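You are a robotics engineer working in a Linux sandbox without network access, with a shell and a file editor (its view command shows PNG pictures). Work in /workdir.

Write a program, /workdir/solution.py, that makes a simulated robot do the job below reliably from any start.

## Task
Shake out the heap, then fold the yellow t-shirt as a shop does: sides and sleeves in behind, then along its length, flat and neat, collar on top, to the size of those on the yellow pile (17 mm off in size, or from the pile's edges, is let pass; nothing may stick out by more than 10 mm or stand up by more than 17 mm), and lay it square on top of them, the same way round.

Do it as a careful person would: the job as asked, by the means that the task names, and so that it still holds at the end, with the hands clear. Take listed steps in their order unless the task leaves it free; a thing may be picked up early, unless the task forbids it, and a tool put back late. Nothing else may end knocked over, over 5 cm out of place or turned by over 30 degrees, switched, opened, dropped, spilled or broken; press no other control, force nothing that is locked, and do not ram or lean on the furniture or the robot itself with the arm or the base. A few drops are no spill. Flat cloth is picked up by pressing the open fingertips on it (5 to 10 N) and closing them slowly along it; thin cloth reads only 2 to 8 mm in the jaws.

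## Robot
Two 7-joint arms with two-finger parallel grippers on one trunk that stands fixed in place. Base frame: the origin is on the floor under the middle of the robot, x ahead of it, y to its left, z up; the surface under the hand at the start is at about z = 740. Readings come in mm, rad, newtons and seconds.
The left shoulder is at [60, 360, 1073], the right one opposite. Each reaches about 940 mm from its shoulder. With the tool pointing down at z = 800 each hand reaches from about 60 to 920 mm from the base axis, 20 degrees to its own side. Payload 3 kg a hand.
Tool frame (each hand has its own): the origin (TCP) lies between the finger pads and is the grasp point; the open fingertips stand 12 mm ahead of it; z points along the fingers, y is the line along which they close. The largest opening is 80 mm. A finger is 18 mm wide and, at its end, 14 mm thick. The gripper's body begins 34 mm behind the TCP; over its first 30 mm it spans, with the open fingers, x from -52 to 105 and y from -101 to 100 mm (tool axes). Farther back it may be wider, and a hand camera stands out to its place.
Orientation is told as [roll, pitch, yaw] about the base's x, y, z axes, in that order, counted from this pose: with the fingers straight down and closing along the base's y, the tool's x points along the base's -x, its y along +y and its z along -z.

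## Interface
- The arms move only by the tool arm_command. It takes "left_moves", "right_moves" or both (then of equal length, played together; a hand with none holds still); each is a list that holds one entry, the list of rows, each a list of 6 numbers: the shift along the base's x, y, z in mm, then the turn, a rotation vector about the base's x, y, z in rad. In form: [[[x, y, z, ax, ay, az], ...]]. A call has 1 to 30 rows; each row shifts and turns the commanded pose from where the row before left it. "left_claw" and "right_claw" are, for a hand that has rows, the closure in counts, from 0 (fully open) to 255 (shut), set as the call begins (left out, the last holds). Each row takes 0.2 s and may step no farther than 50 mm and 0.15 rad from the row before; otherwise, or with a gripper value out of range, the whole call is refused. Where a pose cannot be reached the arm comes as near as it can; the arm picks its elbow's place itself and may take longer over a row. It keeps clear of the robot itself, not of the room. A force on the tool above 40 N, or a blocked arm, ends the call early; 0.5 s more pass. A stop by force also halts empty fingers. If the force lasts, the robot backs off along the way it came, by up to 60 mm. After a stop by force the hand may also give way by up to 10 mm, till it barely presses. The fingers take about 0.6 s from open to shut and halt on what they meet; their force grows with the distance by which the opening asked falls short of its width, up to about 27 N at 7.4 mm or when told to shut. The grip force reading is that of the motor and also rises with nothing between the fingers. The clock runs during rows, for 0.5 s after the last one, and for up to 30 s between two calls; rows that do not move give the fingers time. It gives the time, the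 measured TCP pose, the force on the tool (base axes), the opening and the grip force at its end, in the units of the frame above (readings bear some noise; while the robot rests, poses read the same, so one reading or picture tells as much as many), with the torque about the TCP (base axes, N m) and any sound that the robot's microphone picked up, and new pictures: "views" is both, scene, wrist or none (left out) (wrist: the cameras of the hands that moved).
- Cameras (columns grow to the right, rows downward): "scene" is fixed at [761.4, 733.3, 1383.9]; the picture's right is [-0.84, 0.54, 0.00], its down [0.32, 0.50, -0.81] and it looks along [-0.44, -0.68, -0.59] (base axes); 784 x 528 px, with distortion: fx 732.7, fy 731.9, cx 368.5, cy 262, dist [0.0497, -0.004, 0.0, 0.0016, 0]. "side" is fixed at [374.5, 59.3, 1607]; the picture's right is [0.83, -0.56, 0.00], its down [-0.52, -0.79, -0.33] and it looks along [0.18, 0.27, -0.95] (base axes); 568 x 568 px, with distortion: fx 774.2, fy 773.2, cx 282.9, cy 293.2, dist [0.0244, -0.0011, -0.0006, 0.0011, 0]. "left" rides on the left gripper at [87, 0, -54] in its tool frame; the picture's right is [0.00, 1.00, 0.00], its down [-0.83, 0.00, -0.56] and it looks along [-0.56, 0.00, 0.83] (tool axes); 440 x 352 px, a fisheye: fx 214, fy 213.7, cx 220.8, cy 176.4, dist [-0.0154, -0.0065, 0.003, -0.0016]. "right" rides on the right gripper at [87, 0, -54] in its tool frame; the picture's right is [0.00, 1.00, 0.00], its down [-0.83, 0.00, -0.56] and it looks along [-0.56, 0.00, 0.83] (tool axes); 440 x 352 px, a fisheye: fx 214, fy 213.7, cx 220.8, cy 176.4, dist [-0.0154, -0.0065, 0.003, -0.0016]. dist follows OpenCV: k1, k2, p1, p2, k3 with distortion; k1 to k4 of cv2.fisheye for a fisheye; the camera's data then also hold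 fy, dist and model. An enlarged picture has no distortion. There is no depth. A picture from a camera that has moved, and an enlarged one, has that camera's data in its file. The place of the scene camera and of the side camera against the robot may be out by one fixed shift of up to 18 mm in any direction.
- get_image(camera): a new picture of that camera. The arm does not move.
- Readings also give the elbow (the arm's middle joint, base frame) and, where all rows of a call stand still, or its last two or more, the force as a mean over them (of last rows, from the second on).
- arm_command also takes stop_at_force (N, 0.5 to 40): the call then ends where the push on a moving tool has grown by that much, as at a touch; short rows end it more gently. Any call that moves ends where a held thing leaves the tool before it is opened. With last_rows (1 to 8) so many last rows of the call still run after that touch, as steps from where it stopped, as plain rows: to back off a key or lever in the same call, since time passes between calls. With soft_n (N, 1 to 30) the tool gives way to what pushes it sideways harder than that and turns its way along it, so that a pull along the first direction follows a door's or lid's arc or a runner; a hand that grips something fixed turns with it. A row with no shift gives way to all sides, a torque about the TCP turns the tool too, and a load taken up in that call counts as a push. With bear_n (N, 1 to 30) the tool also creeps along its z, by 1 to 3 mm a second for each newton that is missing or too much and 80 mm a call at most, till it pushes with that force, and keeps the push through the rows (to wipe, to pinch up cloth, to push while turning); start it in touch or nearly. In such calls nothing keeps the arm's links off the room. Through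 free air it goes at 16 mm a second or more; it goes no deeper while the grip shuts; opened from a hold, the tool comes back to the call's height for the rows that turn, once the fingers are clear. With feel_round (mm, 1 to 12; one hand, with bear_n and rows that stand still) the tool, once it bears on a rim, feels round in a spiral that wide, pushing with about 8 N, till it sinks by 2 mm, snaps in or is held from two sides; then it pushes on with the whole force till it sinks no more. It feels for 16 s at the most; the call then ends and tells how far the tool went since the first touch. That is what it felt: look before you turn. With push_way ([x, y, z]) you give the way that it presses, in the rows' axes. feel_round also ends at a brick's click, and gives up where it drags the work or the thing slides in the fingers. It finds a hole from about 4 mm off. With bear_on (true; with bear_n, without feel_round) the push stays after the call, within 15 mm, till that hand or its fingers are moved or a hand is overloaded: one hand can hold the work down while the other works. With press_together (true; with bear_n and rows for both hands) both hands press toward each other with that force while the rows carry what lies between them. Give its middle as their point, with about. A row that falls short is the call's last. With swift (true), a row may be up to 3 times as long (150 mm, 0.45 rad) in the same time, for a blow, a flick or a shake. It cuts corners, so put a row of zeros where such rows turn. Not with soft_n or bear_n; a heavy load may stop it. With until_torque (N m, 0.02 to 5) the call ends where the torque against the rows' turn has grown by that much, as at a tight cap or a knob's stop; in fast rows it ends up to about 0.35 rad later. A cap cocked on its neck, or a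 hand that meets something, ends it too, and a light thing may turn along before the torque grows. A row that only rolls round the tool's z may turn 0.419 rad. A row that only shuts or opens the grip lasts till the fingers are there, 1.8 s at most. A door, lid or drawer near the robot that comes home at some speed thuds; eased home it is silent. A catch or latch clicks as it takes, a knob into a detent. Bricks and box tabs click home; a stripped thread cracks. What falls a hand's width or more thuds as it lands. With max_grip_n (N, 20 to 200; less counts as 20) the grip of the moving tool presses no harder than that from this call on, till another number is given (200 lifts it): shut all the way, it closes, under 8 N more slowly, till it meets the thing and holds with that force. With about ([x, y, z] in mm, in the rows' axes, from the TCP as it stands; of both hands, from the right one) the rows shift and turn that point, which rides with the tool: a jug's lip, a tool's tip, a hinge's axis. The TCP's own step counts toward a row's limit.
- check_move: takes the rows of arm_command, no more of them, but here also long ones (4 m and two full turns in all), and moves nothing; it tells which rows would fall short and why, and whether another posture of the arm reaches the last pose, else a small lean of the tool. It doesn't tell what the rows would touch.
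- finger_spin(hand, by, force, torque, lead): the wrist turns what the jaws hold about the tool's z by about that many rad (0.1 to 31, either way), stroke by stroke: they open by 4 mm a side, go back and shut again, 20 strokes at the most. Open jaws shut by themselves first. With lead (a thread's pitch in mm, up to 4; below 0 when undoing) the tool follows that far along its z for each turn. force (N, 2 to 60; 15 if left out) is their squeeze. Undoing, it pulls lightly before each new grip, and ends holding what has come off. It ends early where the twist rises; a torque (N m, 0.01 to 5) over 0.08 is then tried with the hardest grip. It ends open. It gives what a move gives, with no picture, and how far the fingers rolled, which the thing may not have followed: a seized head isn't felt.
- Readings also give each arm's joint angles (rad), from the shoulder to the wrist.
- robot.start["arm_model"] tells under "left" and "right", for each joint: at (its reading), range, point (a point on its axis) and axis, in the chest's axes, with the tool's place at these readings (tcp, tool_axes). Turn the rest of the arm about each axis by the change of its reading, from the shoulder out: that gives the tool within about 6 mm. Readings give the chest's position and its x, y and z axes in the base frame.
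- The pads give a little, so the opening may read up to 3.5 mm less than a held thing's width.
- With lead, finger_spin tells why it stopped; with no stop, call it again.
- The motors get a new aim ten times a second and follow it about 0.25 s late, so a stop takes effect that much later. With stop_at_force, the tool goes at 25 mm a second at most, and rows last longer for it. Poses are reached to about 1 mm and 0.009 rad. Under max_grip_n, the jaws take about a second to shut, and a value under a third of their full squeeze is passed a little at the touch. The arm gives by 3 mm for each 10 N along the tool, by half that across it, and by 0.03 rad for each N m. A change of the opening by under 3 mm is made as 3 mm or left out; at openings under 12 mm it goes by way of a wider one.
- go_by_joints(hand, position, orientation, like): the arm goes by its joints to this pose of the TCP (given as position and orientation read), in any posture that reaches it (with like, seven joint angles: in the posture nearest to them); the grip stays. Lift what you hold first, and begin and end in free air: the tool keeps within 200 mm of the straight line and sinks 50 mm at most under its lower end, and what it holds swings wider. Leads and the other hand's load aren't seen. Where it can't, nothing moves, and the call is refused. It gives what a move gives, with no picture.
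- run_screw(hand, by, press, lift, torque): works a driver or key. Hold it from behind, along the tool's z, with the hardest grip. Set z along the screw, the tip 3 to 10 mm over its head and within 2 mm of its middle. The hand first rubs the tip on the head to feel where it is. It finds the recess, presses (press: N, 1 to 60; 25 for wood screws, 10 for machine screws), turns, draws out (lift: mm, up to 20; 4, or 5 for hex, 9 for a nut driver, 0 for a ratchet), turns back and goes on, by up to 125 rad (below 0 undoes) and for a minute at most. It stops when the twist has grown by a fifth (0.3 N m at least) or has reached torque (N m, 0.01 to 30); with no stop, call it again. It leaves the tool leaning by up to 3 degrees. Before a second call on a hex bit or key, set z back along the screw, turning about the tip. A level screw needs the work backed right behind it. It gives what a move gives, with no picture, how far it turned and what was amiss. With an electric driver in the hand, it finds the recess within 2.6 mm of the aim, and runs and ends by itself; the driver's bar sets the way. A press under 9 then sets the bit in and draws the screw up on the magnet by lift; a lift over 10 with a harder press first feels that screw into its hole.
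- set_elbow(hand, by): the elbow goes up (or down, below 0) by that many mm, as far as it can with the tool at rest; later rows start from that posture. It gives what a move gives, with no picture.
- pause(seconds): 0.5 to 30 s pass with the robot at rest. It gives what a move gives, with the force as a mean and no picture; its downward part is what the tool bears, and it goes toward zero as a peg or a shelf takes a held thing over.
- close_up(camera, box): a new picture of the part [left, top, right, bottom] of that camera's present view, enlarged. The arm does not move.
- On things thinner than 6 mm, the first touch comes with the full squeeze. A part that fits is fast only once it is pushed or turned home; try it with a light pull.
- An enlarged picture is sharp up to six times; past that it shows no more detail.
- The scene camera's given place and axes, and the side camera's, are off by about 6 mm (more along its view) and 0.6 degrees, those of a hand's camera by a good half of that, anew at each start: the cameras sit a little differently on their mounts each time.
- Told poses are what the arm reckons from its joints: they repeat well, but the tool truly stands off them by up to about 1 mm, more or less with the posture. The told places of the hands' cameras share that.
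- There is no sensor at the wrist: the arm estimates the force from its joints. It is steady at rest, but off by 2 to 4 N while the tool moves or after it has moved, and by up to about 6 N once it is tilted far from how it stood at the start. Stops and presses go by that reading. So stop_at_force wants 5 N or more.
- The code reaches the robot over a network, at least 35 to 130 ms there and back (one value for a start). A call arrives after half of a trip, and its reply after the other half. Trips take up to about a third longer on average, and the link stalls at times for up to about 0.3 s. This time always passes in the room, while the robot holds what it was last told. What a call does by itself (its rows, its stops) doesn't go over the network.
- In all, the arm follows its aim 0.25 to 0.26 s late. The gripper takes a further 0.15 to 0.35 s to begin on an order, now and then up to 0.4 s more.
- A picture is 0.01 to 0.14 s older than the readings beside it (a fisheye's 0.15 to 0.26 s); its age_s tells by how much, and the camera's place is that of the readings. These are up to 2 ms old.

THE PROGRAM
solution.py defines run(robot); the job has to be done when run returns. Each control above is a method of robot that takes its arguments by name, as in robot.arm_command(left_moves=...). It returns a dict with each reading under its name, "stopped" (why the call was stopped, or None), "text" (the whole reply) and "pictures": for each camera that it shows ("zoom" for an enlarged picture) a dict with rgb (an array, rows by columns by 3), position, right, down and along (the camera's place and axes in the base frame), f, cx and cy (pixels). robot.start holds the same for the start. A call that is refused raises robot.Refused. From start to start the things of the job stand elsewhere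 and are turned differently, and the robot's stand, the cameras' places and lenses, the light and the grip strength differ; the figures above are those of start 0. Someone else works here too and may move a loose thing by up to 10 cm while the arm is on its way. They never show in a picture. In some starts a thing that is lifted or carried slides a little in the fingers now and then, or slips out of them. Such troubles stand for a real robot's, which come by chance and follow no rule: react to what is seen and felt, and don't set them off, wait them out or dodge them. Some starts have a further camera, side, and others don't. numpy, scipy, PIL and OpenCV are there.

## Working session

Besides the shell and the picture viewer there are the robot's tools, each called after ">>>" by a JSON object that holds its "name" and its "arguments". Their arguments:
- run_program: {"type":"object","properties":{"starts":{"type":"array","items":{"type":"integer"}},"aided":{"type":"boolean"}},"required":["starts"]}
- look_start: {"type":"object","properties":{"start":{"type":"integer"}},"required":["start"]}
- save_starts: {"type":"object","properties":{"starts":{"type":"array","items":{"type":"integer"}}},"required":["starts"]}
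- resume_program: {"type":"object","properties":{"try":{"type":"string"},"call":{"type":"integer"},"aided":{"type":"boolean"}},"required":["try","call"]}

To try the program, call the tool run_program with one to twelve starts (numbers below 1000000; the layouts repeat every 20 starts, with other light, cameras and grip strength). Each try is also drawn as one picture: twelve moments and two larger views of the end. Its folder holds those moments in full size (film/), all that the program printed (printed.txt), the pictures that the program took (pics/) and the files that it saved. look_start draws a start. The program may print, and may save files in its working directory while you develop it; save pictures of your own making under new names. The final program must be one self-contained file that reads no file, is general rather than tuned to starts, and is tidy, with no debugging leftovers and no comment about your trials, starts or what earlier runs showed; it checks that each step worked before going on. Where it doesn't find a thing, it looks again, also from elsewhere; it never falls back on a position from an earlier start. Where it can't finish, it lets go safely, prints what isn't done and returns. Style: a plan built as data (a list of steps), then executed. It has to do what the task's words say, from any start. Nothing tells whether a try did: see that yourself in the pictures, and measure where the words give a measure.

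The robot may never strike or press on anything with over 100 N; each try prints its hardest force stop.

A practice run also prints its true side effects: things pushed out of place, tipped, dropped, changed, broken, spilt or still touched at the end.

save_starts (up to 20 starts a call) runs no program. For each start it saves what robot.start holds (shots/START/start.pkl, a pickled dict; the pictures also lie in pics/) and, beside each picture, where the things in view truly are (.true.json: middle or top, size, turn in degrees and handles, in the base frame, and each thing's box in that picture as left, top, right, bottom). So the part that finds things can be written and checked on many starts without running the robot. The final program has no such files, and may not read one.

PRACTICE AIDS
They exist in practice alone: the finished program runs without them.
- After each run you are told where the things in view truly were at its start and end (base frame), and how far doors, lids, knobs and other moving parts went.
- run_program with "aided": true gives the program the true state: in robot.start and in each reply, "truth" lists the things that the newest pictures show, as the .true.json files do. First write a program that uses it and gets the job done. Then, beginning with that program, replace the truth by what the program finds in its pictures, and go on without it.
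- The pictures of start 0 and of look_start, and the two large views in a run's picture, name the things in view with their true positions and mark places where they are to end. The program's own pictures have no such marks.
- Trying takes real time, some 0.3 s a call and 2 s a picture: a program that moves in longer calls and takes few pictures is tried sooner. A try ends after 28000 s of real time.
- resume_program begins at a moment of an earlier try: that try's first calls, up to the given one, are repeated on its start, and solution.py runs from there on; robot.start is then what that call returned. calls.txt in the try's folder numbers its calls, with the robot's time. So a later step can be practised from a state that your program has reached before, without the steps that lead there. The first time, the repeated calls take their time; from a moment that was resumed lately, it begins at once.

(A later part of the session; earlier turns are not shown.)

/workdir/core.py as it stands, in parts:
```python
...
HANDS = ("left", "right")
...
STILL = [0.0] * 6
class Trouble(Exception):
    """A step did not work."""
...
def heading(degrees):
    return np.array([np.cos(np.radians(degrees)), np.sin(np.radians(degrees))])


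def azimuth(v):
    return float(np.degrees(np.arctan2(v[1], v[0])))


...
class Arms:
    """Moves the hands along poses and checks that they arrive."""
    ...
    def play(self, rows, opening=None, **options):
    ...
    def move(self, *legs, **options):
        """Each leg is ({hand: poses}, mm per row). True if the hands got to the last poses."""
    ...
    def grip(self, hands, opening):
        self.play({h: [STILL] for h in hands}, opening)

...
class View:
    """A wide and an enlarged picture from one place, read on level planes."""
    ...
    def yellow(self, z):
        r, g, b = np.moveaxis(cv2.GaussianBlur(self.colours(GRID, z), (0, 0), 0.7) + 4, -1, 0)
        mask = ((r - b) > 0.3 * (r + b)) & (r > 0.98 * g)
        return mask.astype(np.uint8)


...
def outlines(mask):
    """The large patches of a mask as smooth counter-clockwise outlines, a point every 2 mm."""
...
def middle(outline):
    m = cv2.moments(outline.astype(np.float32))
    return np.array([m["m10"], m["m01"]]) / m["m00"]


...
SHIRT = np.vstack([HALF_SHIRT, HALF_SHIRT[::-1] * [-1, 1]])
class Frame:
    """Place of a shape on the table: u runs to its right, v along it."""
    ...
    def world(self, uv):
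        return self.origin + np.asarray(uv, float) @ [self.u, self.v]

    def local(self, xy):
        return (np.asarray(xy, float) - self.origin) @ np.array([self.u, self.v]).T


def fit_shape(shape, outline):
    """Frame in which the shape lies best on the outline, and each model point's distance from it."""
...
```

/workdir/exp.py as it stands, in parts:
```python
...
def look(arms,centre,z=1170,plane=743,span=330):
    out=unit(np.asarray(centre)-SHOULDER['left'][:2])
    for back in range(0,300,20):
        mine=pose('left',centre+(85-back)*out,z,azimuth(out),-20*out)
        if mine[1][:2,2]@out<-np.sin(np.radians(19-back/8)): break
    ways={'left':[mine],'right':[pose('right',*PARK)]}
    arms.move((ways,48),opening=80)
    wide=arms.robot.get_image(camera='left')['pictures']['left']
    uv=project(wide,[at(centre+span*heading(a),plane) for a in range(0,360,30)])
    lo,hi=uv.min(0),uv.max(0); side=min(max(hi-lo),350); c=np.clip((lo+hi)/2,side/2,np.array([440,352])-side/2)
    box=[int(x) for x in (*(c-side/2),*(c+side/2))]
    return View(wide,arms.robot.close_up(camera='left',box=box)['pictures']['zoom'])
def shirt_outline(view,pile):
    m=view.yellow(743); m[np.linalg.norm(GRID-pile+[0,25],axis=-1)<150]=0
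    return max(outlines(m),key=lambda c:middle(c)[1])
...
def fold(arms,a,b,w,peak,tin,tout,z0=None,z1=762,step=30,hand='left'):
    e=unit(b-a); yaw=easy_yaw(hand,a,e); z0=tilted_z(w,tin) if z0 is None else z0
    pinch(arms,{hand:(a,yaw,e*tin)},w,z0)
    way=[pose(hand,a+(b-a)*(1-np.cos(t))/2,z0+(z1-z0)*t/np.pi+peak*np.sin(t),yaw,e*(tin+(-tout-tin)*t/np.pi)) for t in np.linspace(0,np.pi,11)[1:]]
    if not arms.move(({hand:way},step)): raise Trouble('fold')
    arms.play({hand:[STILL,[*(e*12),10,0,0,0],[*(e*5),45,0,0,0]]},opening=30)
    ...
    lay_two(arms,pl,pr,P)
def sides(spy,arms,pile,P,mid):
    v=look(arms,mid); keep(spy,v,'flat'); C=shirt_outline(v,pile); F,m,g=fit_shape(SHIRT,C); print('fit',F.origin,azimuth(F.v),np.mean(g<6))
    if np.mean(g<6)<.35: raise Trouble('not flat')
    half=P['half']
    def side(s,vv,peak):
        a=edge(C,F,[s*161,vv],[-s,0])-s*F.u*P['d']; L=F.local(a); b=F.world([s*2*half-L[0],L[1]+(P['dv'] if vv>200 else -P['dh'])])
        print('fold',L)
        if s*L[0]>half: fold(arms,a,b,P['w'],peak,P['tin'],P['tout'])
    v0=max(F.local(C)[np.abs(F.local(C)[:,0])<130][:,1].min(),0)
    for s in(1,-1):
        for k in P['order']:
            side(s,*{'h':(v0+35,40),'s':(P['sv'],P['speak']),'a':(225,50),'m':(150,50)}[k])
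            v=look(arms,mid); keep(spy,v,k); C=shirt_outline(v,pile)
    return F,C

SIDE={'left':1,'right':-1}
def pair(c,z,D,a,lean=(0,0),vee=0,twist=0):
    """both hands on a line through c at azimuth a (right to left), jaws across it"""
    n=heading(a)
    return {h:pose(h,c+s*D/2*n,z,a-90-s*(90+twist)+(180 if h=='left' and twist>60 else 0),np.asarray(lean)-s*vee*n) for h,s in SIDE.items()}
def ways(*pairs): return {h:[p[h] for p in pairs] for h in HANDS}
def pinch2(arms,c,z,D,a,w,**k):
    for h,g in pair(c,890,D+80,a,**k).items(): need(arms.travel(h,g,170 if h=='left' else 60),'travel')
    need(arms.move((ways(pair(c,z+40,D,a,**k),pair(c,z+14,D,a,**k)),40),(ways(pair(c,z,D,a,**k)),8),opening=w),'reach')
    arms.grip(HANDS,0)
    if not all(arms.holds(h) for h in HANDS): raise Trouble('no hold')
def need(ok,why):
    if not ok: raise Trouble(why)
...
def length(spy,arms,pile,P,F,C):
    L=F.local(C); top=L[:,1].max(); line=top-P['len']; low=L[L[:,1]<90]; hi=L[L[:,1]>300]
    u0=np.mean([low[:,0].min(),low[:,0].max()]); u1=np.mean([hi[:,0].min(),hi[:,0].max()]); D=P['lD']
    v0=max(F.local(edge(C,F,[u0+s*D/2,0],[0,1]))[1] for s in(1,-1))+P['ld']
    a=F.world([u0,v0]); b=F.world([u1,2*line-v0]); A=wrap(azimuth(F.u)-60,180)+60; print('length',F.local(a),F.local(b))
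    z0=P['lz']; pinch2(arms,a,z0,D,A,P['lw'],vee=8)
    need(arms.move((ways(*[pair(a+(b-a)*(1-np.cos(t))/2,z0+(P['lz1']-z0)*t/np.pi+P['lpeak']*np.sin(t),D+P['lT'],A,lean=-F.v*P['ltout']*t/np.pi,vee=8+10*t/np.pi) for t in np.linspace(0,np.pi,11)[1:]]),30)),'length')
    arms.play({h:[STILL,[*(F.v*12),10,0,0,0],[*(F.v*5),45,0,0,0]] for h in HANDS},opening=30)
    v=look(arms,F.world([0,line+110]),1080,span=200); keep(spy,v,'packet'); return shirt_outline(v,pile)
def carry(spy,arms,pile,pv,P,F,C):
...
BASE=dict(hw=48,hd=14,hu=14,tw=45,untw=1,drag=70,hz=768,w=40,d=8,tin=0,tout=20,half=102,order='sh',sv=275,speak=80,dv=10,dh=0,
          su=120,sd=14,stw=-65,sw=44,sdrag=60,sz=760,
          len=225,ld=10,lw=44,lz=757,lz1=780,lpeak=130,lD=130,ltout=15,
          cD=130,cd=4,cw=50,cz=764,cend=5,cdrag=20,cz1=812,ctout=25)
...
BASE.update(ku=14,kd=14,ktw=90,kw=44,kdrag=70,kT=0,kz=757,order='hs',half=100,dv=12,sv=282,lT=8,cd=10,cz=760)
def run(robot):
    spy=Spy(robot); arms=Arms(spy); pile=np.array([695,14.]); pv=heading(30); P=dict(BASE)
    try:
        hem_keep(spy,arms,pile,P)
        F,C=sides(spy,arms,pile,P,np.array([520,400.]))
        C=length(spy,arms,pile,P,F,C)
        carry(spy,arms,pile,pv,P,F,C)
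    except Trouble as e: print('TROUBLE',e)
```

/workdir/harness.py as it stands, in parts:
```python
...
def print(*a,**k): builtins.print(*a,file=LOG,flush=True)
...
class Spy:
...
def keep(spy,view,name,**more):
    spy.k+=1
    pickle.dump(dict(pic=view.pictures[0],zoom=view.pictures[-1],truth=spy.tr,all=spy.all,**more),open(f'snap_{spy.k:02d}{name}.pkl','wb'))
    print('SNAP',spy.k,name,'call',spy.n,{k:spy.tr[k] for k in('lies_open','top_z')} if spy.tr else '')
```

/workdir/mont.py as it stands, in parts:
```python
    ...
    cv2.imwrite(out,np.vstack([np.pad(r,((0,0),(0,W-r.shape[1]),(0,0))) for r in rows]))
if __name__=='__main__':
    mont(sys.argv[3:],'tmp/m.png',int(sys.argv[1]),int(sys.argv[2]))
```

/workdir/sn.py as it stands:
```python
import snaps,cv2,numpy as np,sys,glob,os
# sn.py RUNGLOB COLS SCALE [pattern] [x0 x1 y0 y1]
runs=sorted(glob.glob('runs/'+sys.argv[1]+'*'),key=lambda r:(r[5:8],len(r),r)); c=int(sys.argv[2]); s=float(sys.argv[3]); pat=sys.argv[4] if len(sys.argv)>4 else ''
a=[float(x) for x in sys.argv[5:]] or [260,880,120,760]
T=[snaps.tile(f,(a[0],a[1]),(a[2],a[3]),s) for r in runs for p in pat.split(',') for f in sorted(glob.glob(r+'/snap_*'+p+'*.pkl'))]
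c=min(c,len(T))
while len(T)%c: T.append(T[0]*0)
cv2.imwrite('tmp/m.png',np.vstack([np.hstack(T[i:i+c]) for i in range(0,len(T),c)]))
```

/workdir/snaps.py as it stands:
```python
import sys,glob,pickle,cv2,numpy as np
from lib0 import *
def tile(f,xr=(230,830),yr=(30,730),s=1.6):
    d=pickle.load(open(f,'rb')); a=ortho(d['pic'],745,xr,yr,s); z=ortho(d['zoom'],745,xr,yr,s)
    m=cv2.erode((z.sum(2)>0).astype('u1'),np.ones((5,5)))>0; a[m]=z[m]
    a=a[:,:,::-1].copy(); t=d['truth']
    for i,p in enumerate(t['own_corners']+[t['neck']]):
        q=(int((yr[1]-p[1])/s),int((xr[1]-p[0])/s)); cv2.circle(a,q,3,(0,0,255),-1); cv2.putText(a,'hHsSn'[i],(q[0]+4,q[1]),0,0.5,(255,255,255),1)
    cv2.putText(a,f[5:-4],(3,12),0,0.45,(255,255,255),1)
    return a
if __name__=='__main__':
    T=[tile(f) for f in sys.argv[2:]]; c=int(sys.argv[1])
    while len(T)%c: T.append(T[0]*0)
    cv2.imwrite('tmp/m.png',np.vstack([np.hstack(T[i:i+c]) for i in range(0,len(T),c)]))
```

```bash
cd /workdir; python3 sn.py 016 4 1.5 '' 240 860 -150 700; cat runs/016_start0/log.txt | grep -v 'o79\|o80'| cut -c1-200
```

```text
SNAP 1 pre call 3 {'lies_open': 0.89, 'top_z': 765.0}
fit [707.5 287.7] 151.37057498052545 0.5598086124401914
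[4 3s] t=102.0 joints left [779. 458. 890.] elbow [ 321.  486. 1223.] dq 0.02 
[5 3s] t=105.6 joints right [604. 142. 890.] elbow [ 291. -191. 1231.] dq 0.01 
[6 8s] t=107.4  |l [759 424 755] F[1 1 1] o44.0 |r [623 177 755] F[1 0 6] o43.4 e 485
[7 23s] t=109.7  |l [759 424 755] F[1 0 4] o3.4 |r [622 177 755] F[2 1 5] o3.7 e 485
[8 29s] t=113.6  |l [ 436  600 1220] F[ 1 -1  0] o3.4 |r [ 290  357 1219] F[1 0 0] o3.7 e 337
[9 12s] t=115.7  right hand out of reach, : row 1 (row 1: the arm is stretched; short by 21.0 mm and 0.0 rad) left joints allow a turn about the tool's z of: [3.491,  |l [ 376  636 1250] F[ 0 -2  0] o
[11 36s] t=120.9  |l [755 410 758] F[-1  0  0] o3.4 |r [607 168 758] F[1 2 1] o3.7 e 350
[12 7s] t=123.2  |l [755 411 826] F[ 1 -2  0] o43.4 |r [608 167 826] F[1 0 0] o43.7 e 347
SNAP 2 flat call 15 {'lies_open': 0.94, 'top_z': 769.0}
fit [691.6 271.5] 148.89871710256173 0.6602870813397129
fold [153.2  34.7]
[16 5s] t=130.8  |l [741 420 754] F[2 0 4] o40.0 e 355
[17 8s] t=132.0  |l [741 421 755] F[2 0 3] o3.1 e 355
[18 9s] t=133.6  |l [687 329 762] F[0 0 0] o3.1 e 239
[19 10s] t=135.3  |l [677 315 816] F[ 1  1 -1] o30.1 e 238
SNAP 3 h call 22 {'lies_open': 0.82, 'top_z': 772.0}
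fold [190.6 278.5]
[23 6s] t=141.3  |l [552 579 756] F[0 1 7] o40.0 e 378
[24 8s] t=142.5  |l [552 579 757] F[0 0 7] o3.7 e 380
[25 17s] t=144.8  |l [447 429 760] F[2 0 1] o3.7 e 279
[26 9s] t=146.5  |l [438 415 815] F[ 2 -1  0] o29.4 e 253
SNAP 4 s call 29 {'lies_open': 0.7, 'top_z': 775.0}
fold [-146.3   38.2]
[30 7s] t=152.3  |l [584 166 756] F[2 1 7] o39.7 e 120
[31 6s] t=153.5  |l [584 166 755] F[2 1 6] o2.2 e 120
[32 9s] t=155.0  |l [630 244 761] F[0 2 2] o2.2 e 194
[33 9s] t=156.7  |l [639 260 815] F[0 1 0] o30.1 e 204
SNAP 5 h call 36 {'lies_open': 0.64, 'top_z': 775.0}
fold [-197.7  278.1]
[37 7s] t=162.6  |l [352 247 756] F[ 0  1 12] o40.0 e 136
[38 7s] t=163.7  |l [352 248 757] F[ 2  0 12] o2.5 e 136
[39 19s] t=166.4  |l [441 418 762] F[ 2 -2 14] o2.2 e 243
[40 18s] t=169.4  |l [449 433 814] F[1 1 0] o30.4 e 261
SNAP 6 s call 43 {'lies_open': 0.56, 'top_z': 779.0}
length [-11.1   2. ] [  6.2 413.8]
[44 3s] t=176.3 joints left [739. 353. 889.] elbow [ 313.  466. 1251.] dq 0.0 
[45 3s] t=179.7 joints right [630. 173. 890.] elbow [ 296. -181. 1210.] dq 0.01 
[46 5s] t=181.5  |l [718 319 758] F[0 1 3] o44.0 |r [650 208 759] F[0 1 5] o43.7 e 460
[47 9s] t=183.2  |l [718 319 758] F[1 1 2] o3.4 |r [650 208 759] F[-1  1  5] o3.1 e 461
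[48 62s] t=188.5 ] left hand out of reach, : row 18 (row 18: the arm would meet the other arm; short by 21.0 mm and 0.017 rad)  |l [380 546 800] F[1 2 1] o3.1 |r [305 432 779] F[2 0 2] o2.8 e 638
[49 13s] t=189.4  |l [376 550 780] F[-1  2  2] o3.1 |r [305 431 780] F[1 0 1] o2.8 e 643
[50 21s] t=191.2  right hand out of reach, : row 2 (row 2: the arm would meet the other arm; short by 15.0 mm and 0.0 rad) left joints allow a turn about the tool's z  |l [366 556 790] F[0 1 0] o30.1 
SNAP 7 packet call 53 {'lies_open': 0.29, 'top_z': 798.0}
packet [264.5 234.1]
[54 3s] t=199.3 joints left [563. 469. 889.] elbow [ 172.  534. 1326.] dq 0.02 
[55 4s] t=202.5 joints right [454. 289. 890.] elbow [ 233. -135. 1234.] dq 0.02 
[56 14s] t=204.3  |l [543 434 761] F[-1  1  7] o50.2 |r [476 324 762] F[1 0 5] o49.9 e 554
[57 24s] t=205.8  |l [543 434 761] F[1 0 7] o5.3 |r [476 324 763] F[1 2 4] o5.0 e 555
[58 108s] t=213.1  |l [ 744  177 1036] F[1 1 0] o4.7 |r [ 797   59 1035] F[0 1 0] o4.7 e 400
[59 17s] t=214.3  |l [ 780  138 1036] F[ 0  1 -2] o4.7 |r [ 845   25 1034] F[0 0 0] o4.7 e 366
[63 55s] t=218.0  |l [569  16 813] F[2 0 2] o4.7 |r [633 -96 813] F[1 1 1] o4.7 e 282
[64 16s] t=219.7  |l [546   3 868] F[1 0 1] o39.7 |r [ 610 -109  867] F[0 1 2] o39.4 e 288
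[65 2s] t=221.4  |l [546  44 987] F[ 2  0 -2] o39.7 |r [ 531 -229  987] F[0 1 0] o39.4 e 311
SNAP 8 pile call 68 {'lies_open': 0.3, 'top_z': 814.0}
```

View /workdir/tmp/m.png

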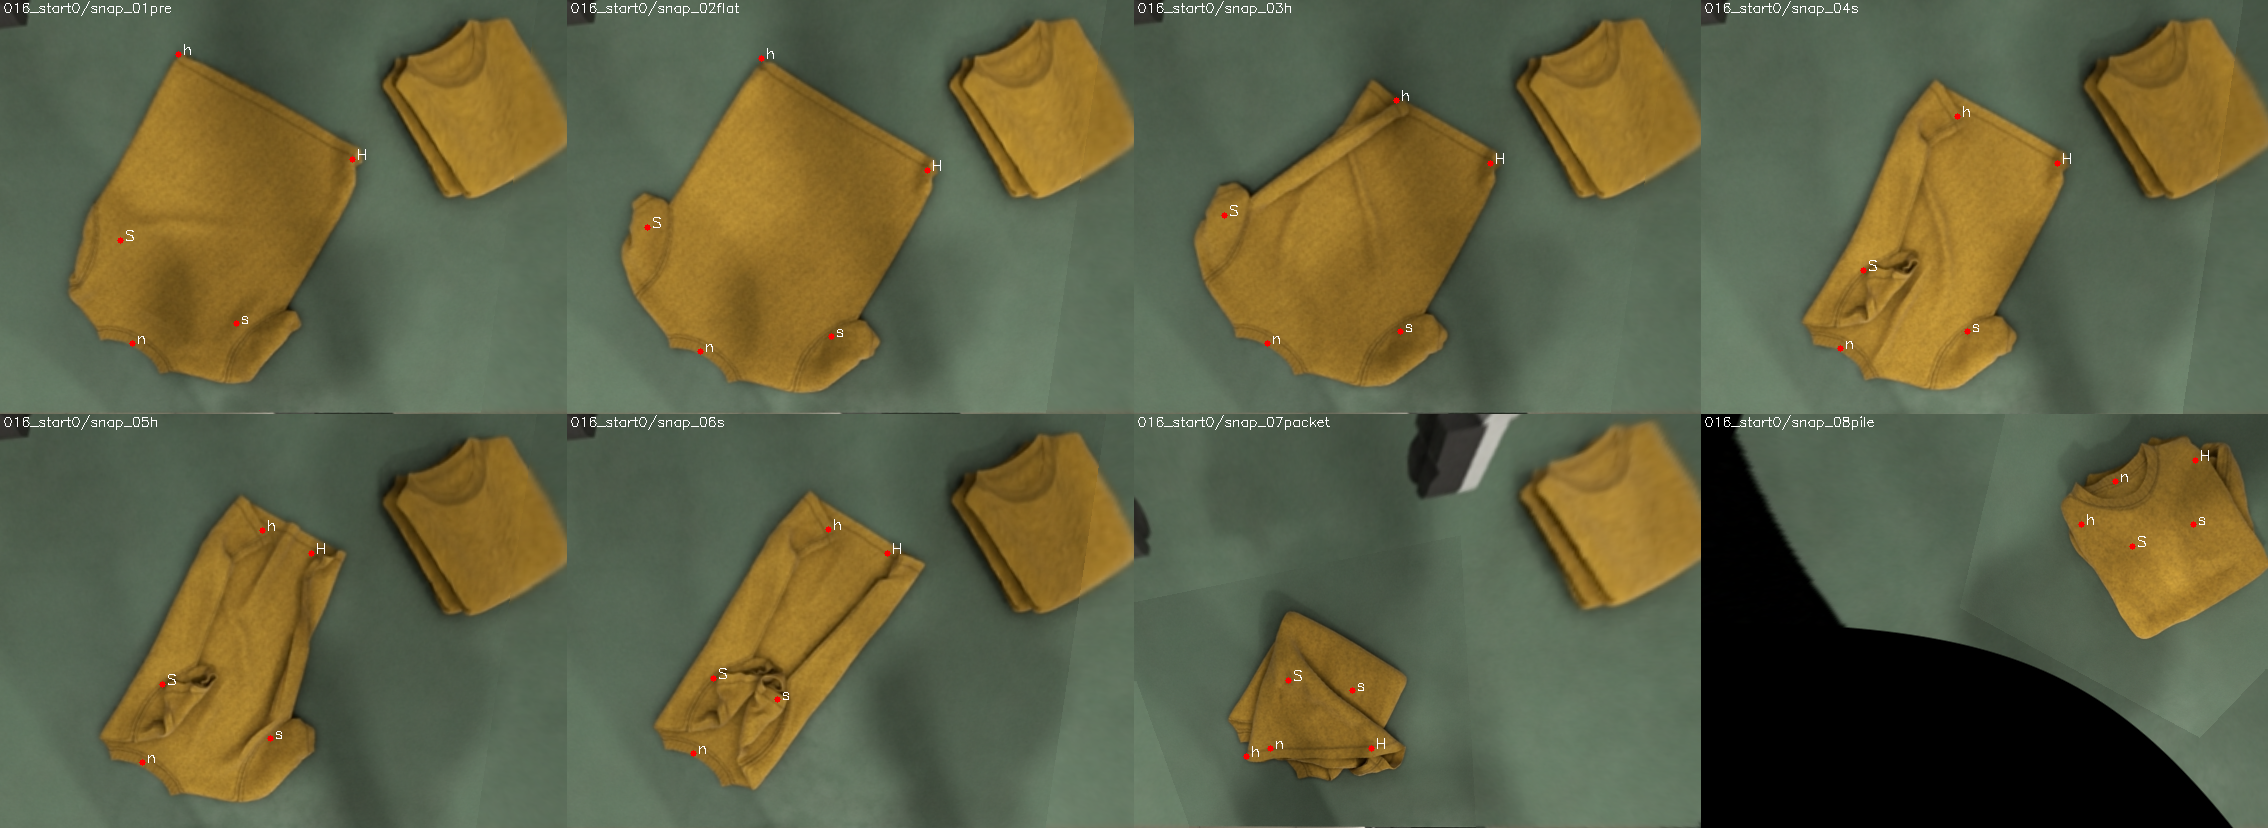

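```bash
cd /workdir; python3 - <<'E'
import cv2,glob,numpy as np
fs=sorted(glob.glob('/workdir/runs/016_start0/pics/*.png'))
sc=[f for f in fs if 'scene' in f]
pick=[fs[-9],fs[-7],sc[-3],fs[-5],fs[-4],fs[-2],fs[-1]]
T=[cv2.imread(f) for f in pick]; T=[cv2.resize(t,(int(t.shape[1]*440/t.shape[0]),440)) for t in T]
A=np.hstack(T[:4]);B=np.hstack(T[4:]); w=max(A.shape[1],B.shape[1])
cv2.imwrite('/workdir/tmp/m.png',np.vstack([np.pad(x,((0,0),(0,w-x.shape[1]),(0,0))) for x in(A,B)]))
E
grep -A3 '^\[50' runs/016_start0/log.txt | cut -c150-330
```

```text
bout the tool's z  |l [366 556 790] F[0 1 0] o30.1 |r [304 432 780] F[1 1 2] o29.8 e 626
```

View /workdir/tmp/m.png

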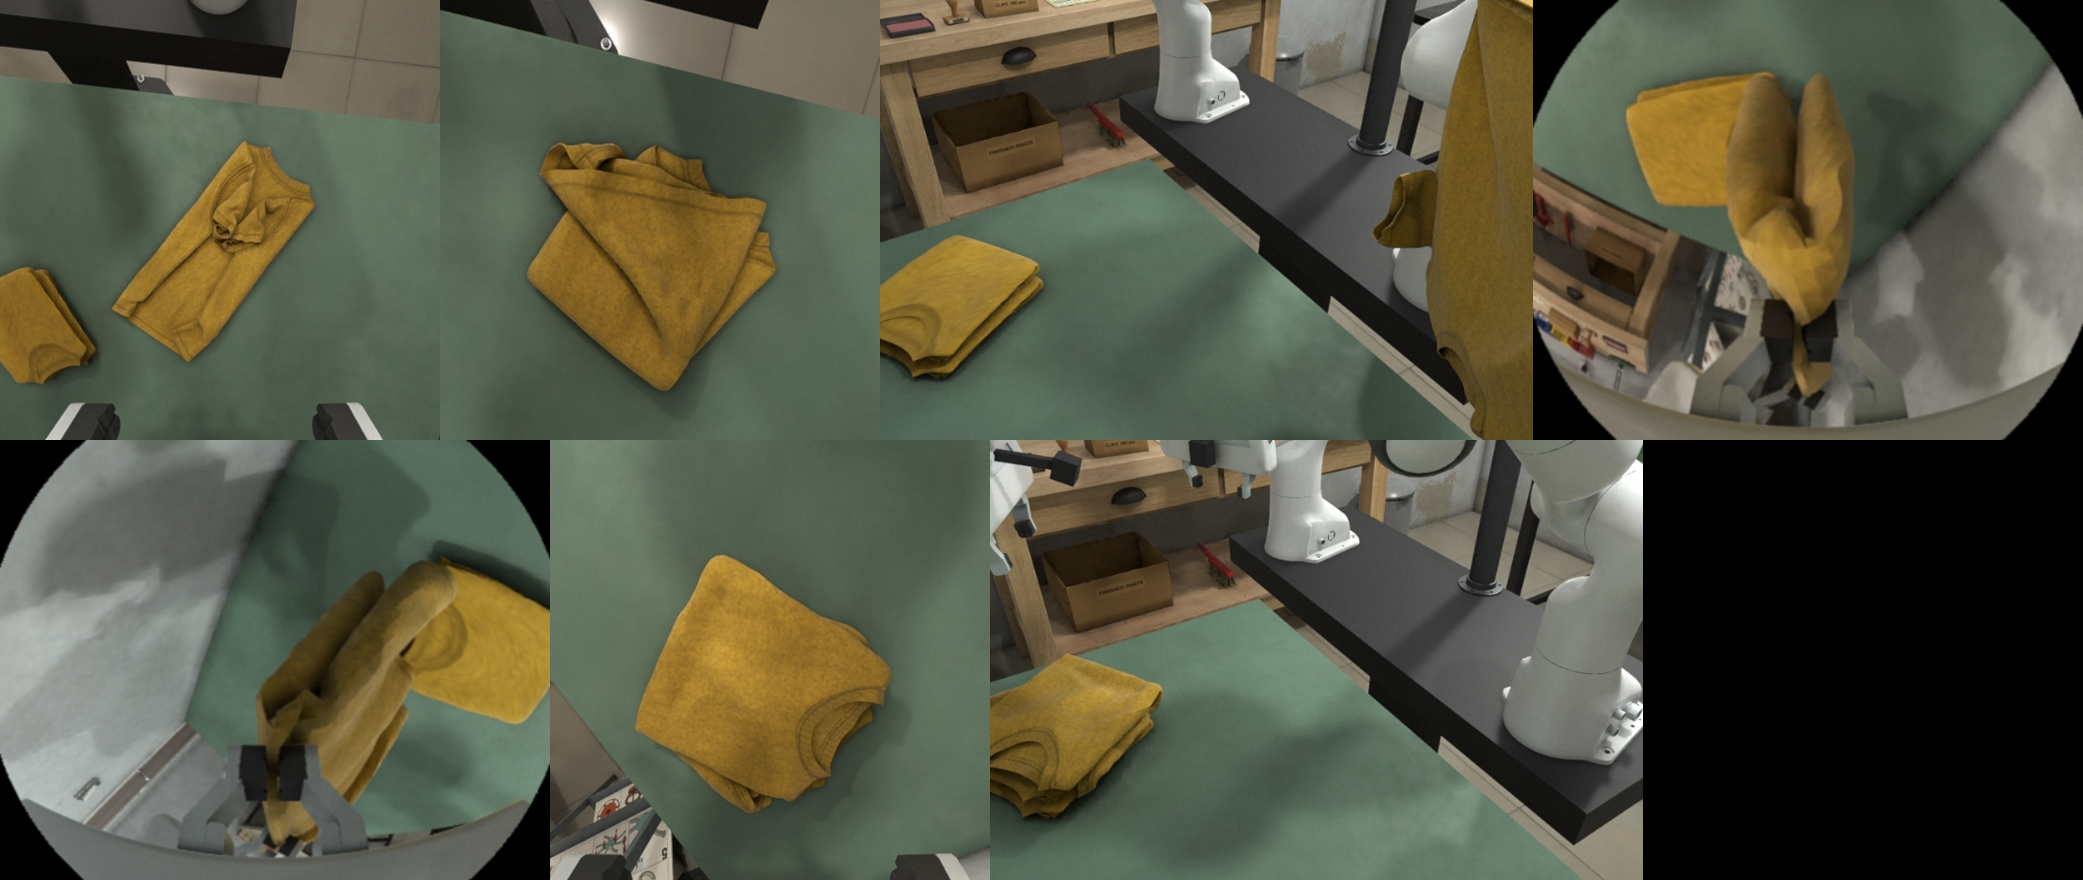

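```bash
cd /workdir; cat > prof.py <<'E'
import sys,glob,pickle
from core import *
np.set_printoptions(linewidth=200)
def outline(f,z=743):
    d=pickle.load(open(f,'rb')); v=View(d['pic'],d['zoom']); return max(outlines(v.yellow(z)),key=lambda c:middle(c)[1])
def profile(L,vs):
    out=[]
    for v in vs:
        n=L[np.abs(L[:,1]-v)<2.5,0]; out.append((n.max(),n.min()) if len(n) else (0,0))
    return np.round(out).astype(int).T
if __name__=='__main__':
  vs=[15,40,80,120,160,200,240,280,320,360,390,405]
  print(' '*22,np.array(vs))
  for r in sys.argv[1:]:
    fs=sorted(glob.glob(f'runs/{r}*/snap_*.pkl')); F=None
    for f in fs:
        if 'packet' in f: break
        if 'flat' in f: F=fit_shape(SHIRT,outline(f))[0]
        if F is None: continue
        L=F.local(outline(f)); p=profile(L,vs); print(f[5:-4].replace('snap_','').ljust(22),p[0],p[1],L[:,1].min().round(),L[:,1].max().round())
E
python3 prof.py 011 014 016
```

```text
                       [ 15  40  80 120 160 200 240 280 320 360 390 405]
011_start0/02flat      [163 165 163 162 163 163 167 220 207 168 129 103] [-159 -161 -161 -161 -162 -163 -162 -218 -242 -198 -154 -121] 12.0 435.0
011_start0/03h         [ 78  85  93 100 111 137 212 225 189 147 105  79] [-161 -159 -160 -160 -162 -162 -201 -225 -243 -189 -144 -107] -3.0 428.0
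011_start0/04s         [78 85 93 99 99 92 90 85 79 69 60 57] [-164 -161 -163 -163 -165 -165 -203 -226 -247 -198 -144 -107] -1.0 427.0
011_start0/05h         [80 86 92 99 99 93 91 87 81 72 62 58] [ -94  -97 -102 -108 -111 -117 -189 -228 -199 -167 -130 -107] -6.0 427.0
011_start0/06s         [ 80  88  97 105 107 104 104 102  98  89  79  76] [ -96  -98 -100 -105 -106 -103 -100  -95  -93  -87  -82  -79] -5.0 427.0
014_start0/02flat      [163 164 164 162 162 162 164 166 156 147 140 132] [-157 -161 -169 -169 -167 -166 -165 -193 -183 -172 -165 -142] -4.0 439.0
014_start0/03s         [115 160 157 135 113 101  96 111 111 102 103 100] [-137 -141 -154 -156 -156 -157 -156 -188 -179 -166 -158 -142] 5.0 445.0
014_start0/04h         [110 110 113 113 112 109 103 120 113 103 102  98] [-127 -136 -146 -149 -150 -152 -152 -185 -176 -168 -154 -129] -4.0 441.0
014_start0/05s         [111 112 113 113 111 107 102 118 113  99  97  92] [-123 -130 -132 -121 -105  -95  -95  -97 -107 -110 -114 -111] 2.0 444.0
014_start0/06h         [ 99 101 104 106 105 103 100 120 113  99  97  93] [-116 -119 -118 -111 -101 -101 -100 -101 -111 -112 -115 -114] -0.0 444.0
016_start0/02flat      [159 161 163 164 165 164 165 212 199 189 160 140] [-154 -162 -165 -165 -167 -167 -166 -213 -201 -186 -166 -145] -4.0 442.0
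016_start0/03h         [ 89  90  92 104 122 139 193 199 196 174 142 112] [-143 -152 -156 -157 -160 -161 -161 -210 -196 -179 -151 -123] -9.0 432.0
016_start0/04s         [ 96  99 102  97  91  86  80  76  76  76  77  77] [-146 -155 -159 -161 -163 -165 -166 -214 -199 -184 -159 -134] -9.0 435.0
016_start0/05h         [87 91 94 92 88 85 81 78 78 77 78 78] [-103 -108 -114 -118 -133 -145 -197 -206 -195 -184 -155 -125] -13.0 433.0
016_start0/06s         [ 90  95 100 101 100  99  99  99 100 101 102 102] [-121 -120 -116 -111 -106 -102  -98  -91  -89  -85  -82  -80] -12.0 433.0
```

```bash
cd /workdir; cat >> core.py <<'E'


def refit(frame, points, outline):
    """The frame moved a little, so that these of its points lie on the outline again."""
    tree, centre = cKDTree(outline), points.mean(0)

    def gaps(x):
        return tree.query(Frame(x[:2], heading(x[2])).world(points - centre))[0]

    x = least_squares(gaps, [*frame.world(centre), azimuth(frame.v)], loss="cauchy", f_scale=4.0, diff_step=1e-3).x
    moved = Frame(x[:2], heading(x[2]))
    return Frame(moved.world(-centre), moved.v)


def flank(frame, outline, side, v):
    """How far the outline reaches to one side of the frame's axis at v."""
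    local = frame.local(outline)
    near = np.abs(local[:, 1] - v) < 4
    return (side * local[near, 0]).max() if near.any() else 0.0
E
python3 - <<'E'
s=open('exp.py').read()
s=s[:s.index('def run(robot)')]
s+='''
def sides(spy,arms,pile,P,mid):
    v=look(arms,mid); keep(spy,v,'flat'); C=shirt_outline(v,pile); F,m,g=fit_shape(SHIRT,C); print('fit',F.origin,azimuth(F.v),np.mean(g<6))
    if np.mean(g<6)<.35: raise Trouble('not flat')
    M=F.local(C)[::3]
    for s in(1,-1):
        for k in 'hs':
            vv,peak,half,dv,z1={'h':(P['hv'],P['hpeak'],P['hhalf'],-P['dh'],763),'s':(P['sv'],P['speak'],P['shalf'],P['dv'],768 if s>0 else 776)}[k]
            if s<0:
                other=np.mean([flank(F,C,1,x) for x in((40,90,140) if k=='h' else(260,310,360))]); half+=np.clip(92-other,-8,8)+P[k+'2']; print('other',other)
            a=F.world([s*(flank(F,C,s,vv)-P['d']),vv]); L=F.local(a); b=F.world([s*2*half-L[0],vv+dv]); print('fold',L,half)
            fold(arms,a,b,P['w'],peak,P['tin'],P['tout'],z1=z1)
            v=look(arms,mid); keep(spy,v,k); C=shirt_outline(v,pile)
            M=M[(s*M[:,0]<65)|((k=='h')&(M[:,1]>410))]; F=refit(F,M,C)
            print('prof',*[np.round([flank(F,C,t,x) for x in(15,40,80,120,160,200,240,280,320,360,390)]).astype(int) for t in(1,-1)])
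    return F,C
BASE.update(w=30,d=13,hv=85,hpeak=40,hhalf=88,shalf=108,h2=0,s2=0,ltout=0,lT=6,len=222,lD=128)
def run(robot):
    spy=Spy(robot); arms=Arms(spy); pile=np.array([695,14.]); pv=heading(30); P=dict(BASE)
    try:
        F,C=sides(spy,arms,pile,P,np.array([520,400.]))
        C=length(spy,arms,pile,P,F,C)
        carry(spy,arms,pile,pv,P,F,C)
    except Trouble as e: print('TROUBLE',e)
'''
s=s.replace("""    arms.play({h:[STILL,[*(F.v*12),10,0,0,0],[*(F.v*5),45,0,0,0]] for h in HANDS},opening=30)""","""    arms.grip(HANDS,36); arms.robot.get_image(camera='left')
    need(arms.move((ways(pair(b+F.v*10,P['lz1']+12,D+P['lT'],A,vee=18),pair(b+F.v*10,P['lz1']+60,D+20,A,vee=18),pair(b-F.v*30,P['lz1']+110,D+110,A,vee=18)),30)),'off')""")
s=s.replace("""    arms.move((ways,48),opening=80)""","""    arms.move((ways,48),opening=80)""")
open('exp.py','w').write(s)
E
cat core.py harness.py exp.py > solution.py; sed -n 53,57p runs/016_start0/calls.txt
```

```text
53 120.9 s arm_command
54 123.2 s arm_command
55 127.7 s arm_command
56 127.7 s get_image
57 127.8 s close_up
```

>>> {"name": "resume_program", "arguments": {"try": "016_start0", "call": 55, "aided": true}}

```text
start 0: the program ran to its end; ended at 232 s after 58 calls; force stops 0; side effects: none; picture: runs/017_start0/film.png
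truly, at the start (base frame, mm): yellow t-shirt middle [595.0, 261.0, 767.0], its own corners (two of the hem, then the upper outer ends) [[605.0, 256.0, 741.0], [572.0, 305.0, 741.0], [550.0, 339.0, 742.0], [645.0, 184.0, 741.0]], the middle of its top edge [599.0, 369.0, 743.0], 25% lying open; folded yellow t-shirt middle [695.0, 14.0, 771.0], turned -60.0 degrees
truly, at the end (base frame, mm): yellow t-shirt middle [661.0, 13.0, 796.0], its own corners (two of the hem, then the upper outer ends) [[718.0, 118.0, 783.0], [761.0, 23.0, 796.0], [674.0, -32.0, 804.0], [616.0, 34.0, 787.0]], the middle of its top edge [754.0, 75.0, 787.0], 29% lying open; folded yellow t-shirt middle [695.0, 14.0, 771.0], turned -60.0 degrees; folded yellow t-shirt middle [701.0, 18.0, 750.0], turned -62.0 degrees
```

```bash
cd /workdir; python3 sn.py 017 4 1.5 '' 240 860 -150 700; cat runs/017_start0/log.txt | grep -v 'o79\|o80\|joints'| cut -c1-200
```

```text
SNAP 1 flat call 3 {'lies_open': 0.94, 'top_z': 769.0}
fit [691.9 271. ] 148.8130173384591 0.645933014354067
fold [151.2  85. ] 88
[4 4s] t=132.3  |l [697 444 755] F[1 1 4] o30.1 e 361
[5 38s] t=137.9  |l [698 444 755] F[-1  0  4] o3.4 e 361
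[6 17s] t=139.8  |l [632 336 762] F[ 0 -1  2] o3.1 e 232
[7 17s] t=142.2  |l [623 321 818] F[0 0 1] o30.1 e 235
SNAP 2 h call 10 {'lies_open': 0.8, 'top_z': 769.0}
prof [ 72  72  77  80 100 120 185 185 183 155 124] [154 161 164 164 166 167 166 215 203 188 171]
fold [171.9 282. ] 108
[11 9s] t=147.6  |l [542 565 756] F[1 0 3] o30.4 e 364
[12 21s] t=149.7  |l [542 565 756] F[ 1 -2  4] o3.7 e 364
[13 25s] t=152.6  |l [465 462 766] F[ 1 -1  0] o3.7 e 305
[14 23s] t=155.0  |l [456 448 821] F[ 1  0 -1] o29.4 e 271
SNAP 3 s call 17 {'lies_open': 0.71, 'top_z': 775.0}
prof [72 73 78 80 82 94 97 97 99 95 96] [154 161 163 165 166 167 167 215 203 188 170]
other 77.40967447843947
fold [-150.6   85. ] 96.0
[18 6s] t=161.4  |l [545 186 755] F[1 0 2] o29.8 e 117
[19 6s] t=162.8  |l [545 186 755] F[1 1 3] o2.2 e 117
[20 13s] t=164.4  |l [603 280 763] F[1 1 1] o2.2 e 197
[21 12s] t=166.1  |l [612 295 818] F[2 0 0] o30.1 e 205
SNAP 4 h call 24 {'lies_open': 0.6, 'top_z': 775.0}
prof [68 70 74 76 78 90 92 93 94 90 91] [100 100 101 105 109 112 176 195 183 175 156]
other 92.08856471013702
fold [-181.3  282. ] 107.91143528986298
[25 5s] t=171.8  |l [363 264 757] F[-2  0 10] o30.4 e 136
[26 8s] t=173.1  |l [363 265 757] F[ 0  3 10] o1.6 e 136
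[27 14s] t=175.3  |l [428 394 773] F[-1  1  1] o1.6 e 237
[28 8s] t=176.8  |l [436 409 829] F[ 1  0 -1] o30.4 e 260
SNAP 5 s call 31 {'lies_open': 0.54, 'top_z': 787.0}
prof [62 64 69 72 74 87 91 92 94 90 91] [107 107 109 111 114 115 116 113 133 130 122]
length [-19.7  14.9] [-20.5 421.7]
[34 8s] t=188.6  |l [714 317 758] F[0 1 2] o44.0 |r [649 207 758] F[0 0 2] o43.7 e 458
[35 15s] t=190.2  |l [714 317 758] F[1 1 3] o3.4 |r [649 206 758] F[1 0 2] o2.5 e 458
[36 37s] t=194.5  |l [364 525 779] F[3 1 0] o3.1 |r [297 409 780] F[0 0 0] o2.5 e 518
[37 8s] t=195.9  |l [364 525 779] F[2 2 0] o36.3 |r [297 410 780] F[0 0 1] o36.3 e 518
[39 8s] t=197.5  |l [417 555 890] F[ 0  1 -1] o36.3 |r [296 349 890] F[ 0  0 -1] o36.3 e 435
SNAP 6 packet call 42 {'lies_open': 0.31, 'top_z': 788.0}
packet [240.8 238.5]
[45 10s] t=209.6  |l [519 432 762] F[0 1 7] o49.9 |r [453 320 763] F[ 0 -1  8] o49.6 e 557
[46 23s] t=211.9  |l [519 432 762] F[1 1 6] o6.5 |r [453 321 764] F[0 0 6] o5.9 e 557
[47 65s] t=219.0  |l [ 742  176 1035] F[ 0 -1 -2] o5.9 |r [ 796   57 1033] F[0 1 1] o5.6 e 402
[48 10s] t=220.2  |l [ 780  139 1035] F[0 0 0] o5.9 |r [ 846   24 1033] F[-1  1  0] o5.6 e 368
[52 28s] t=223.7  |l [568  16 813] F[0 1 0] o6.2 |r [633 -96 814] F[ 0  1 -1] o5.6 e 282
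[53 12s] t=226.0  |l [546   4 868] F[1 0 0] o40.0 |r [ 612 -108  868] F[0 0 0] o39.4 e 288
[54 1s] t=228.5  |l [546  44 989] F[ 1 -1 -2] o40.0 |r [ 532 -228  988] F[0 1 1] o39.4 e 312
SNAP 7 pile call 57 {'lies_open': 0.29, 'top_z': 823.0}
```

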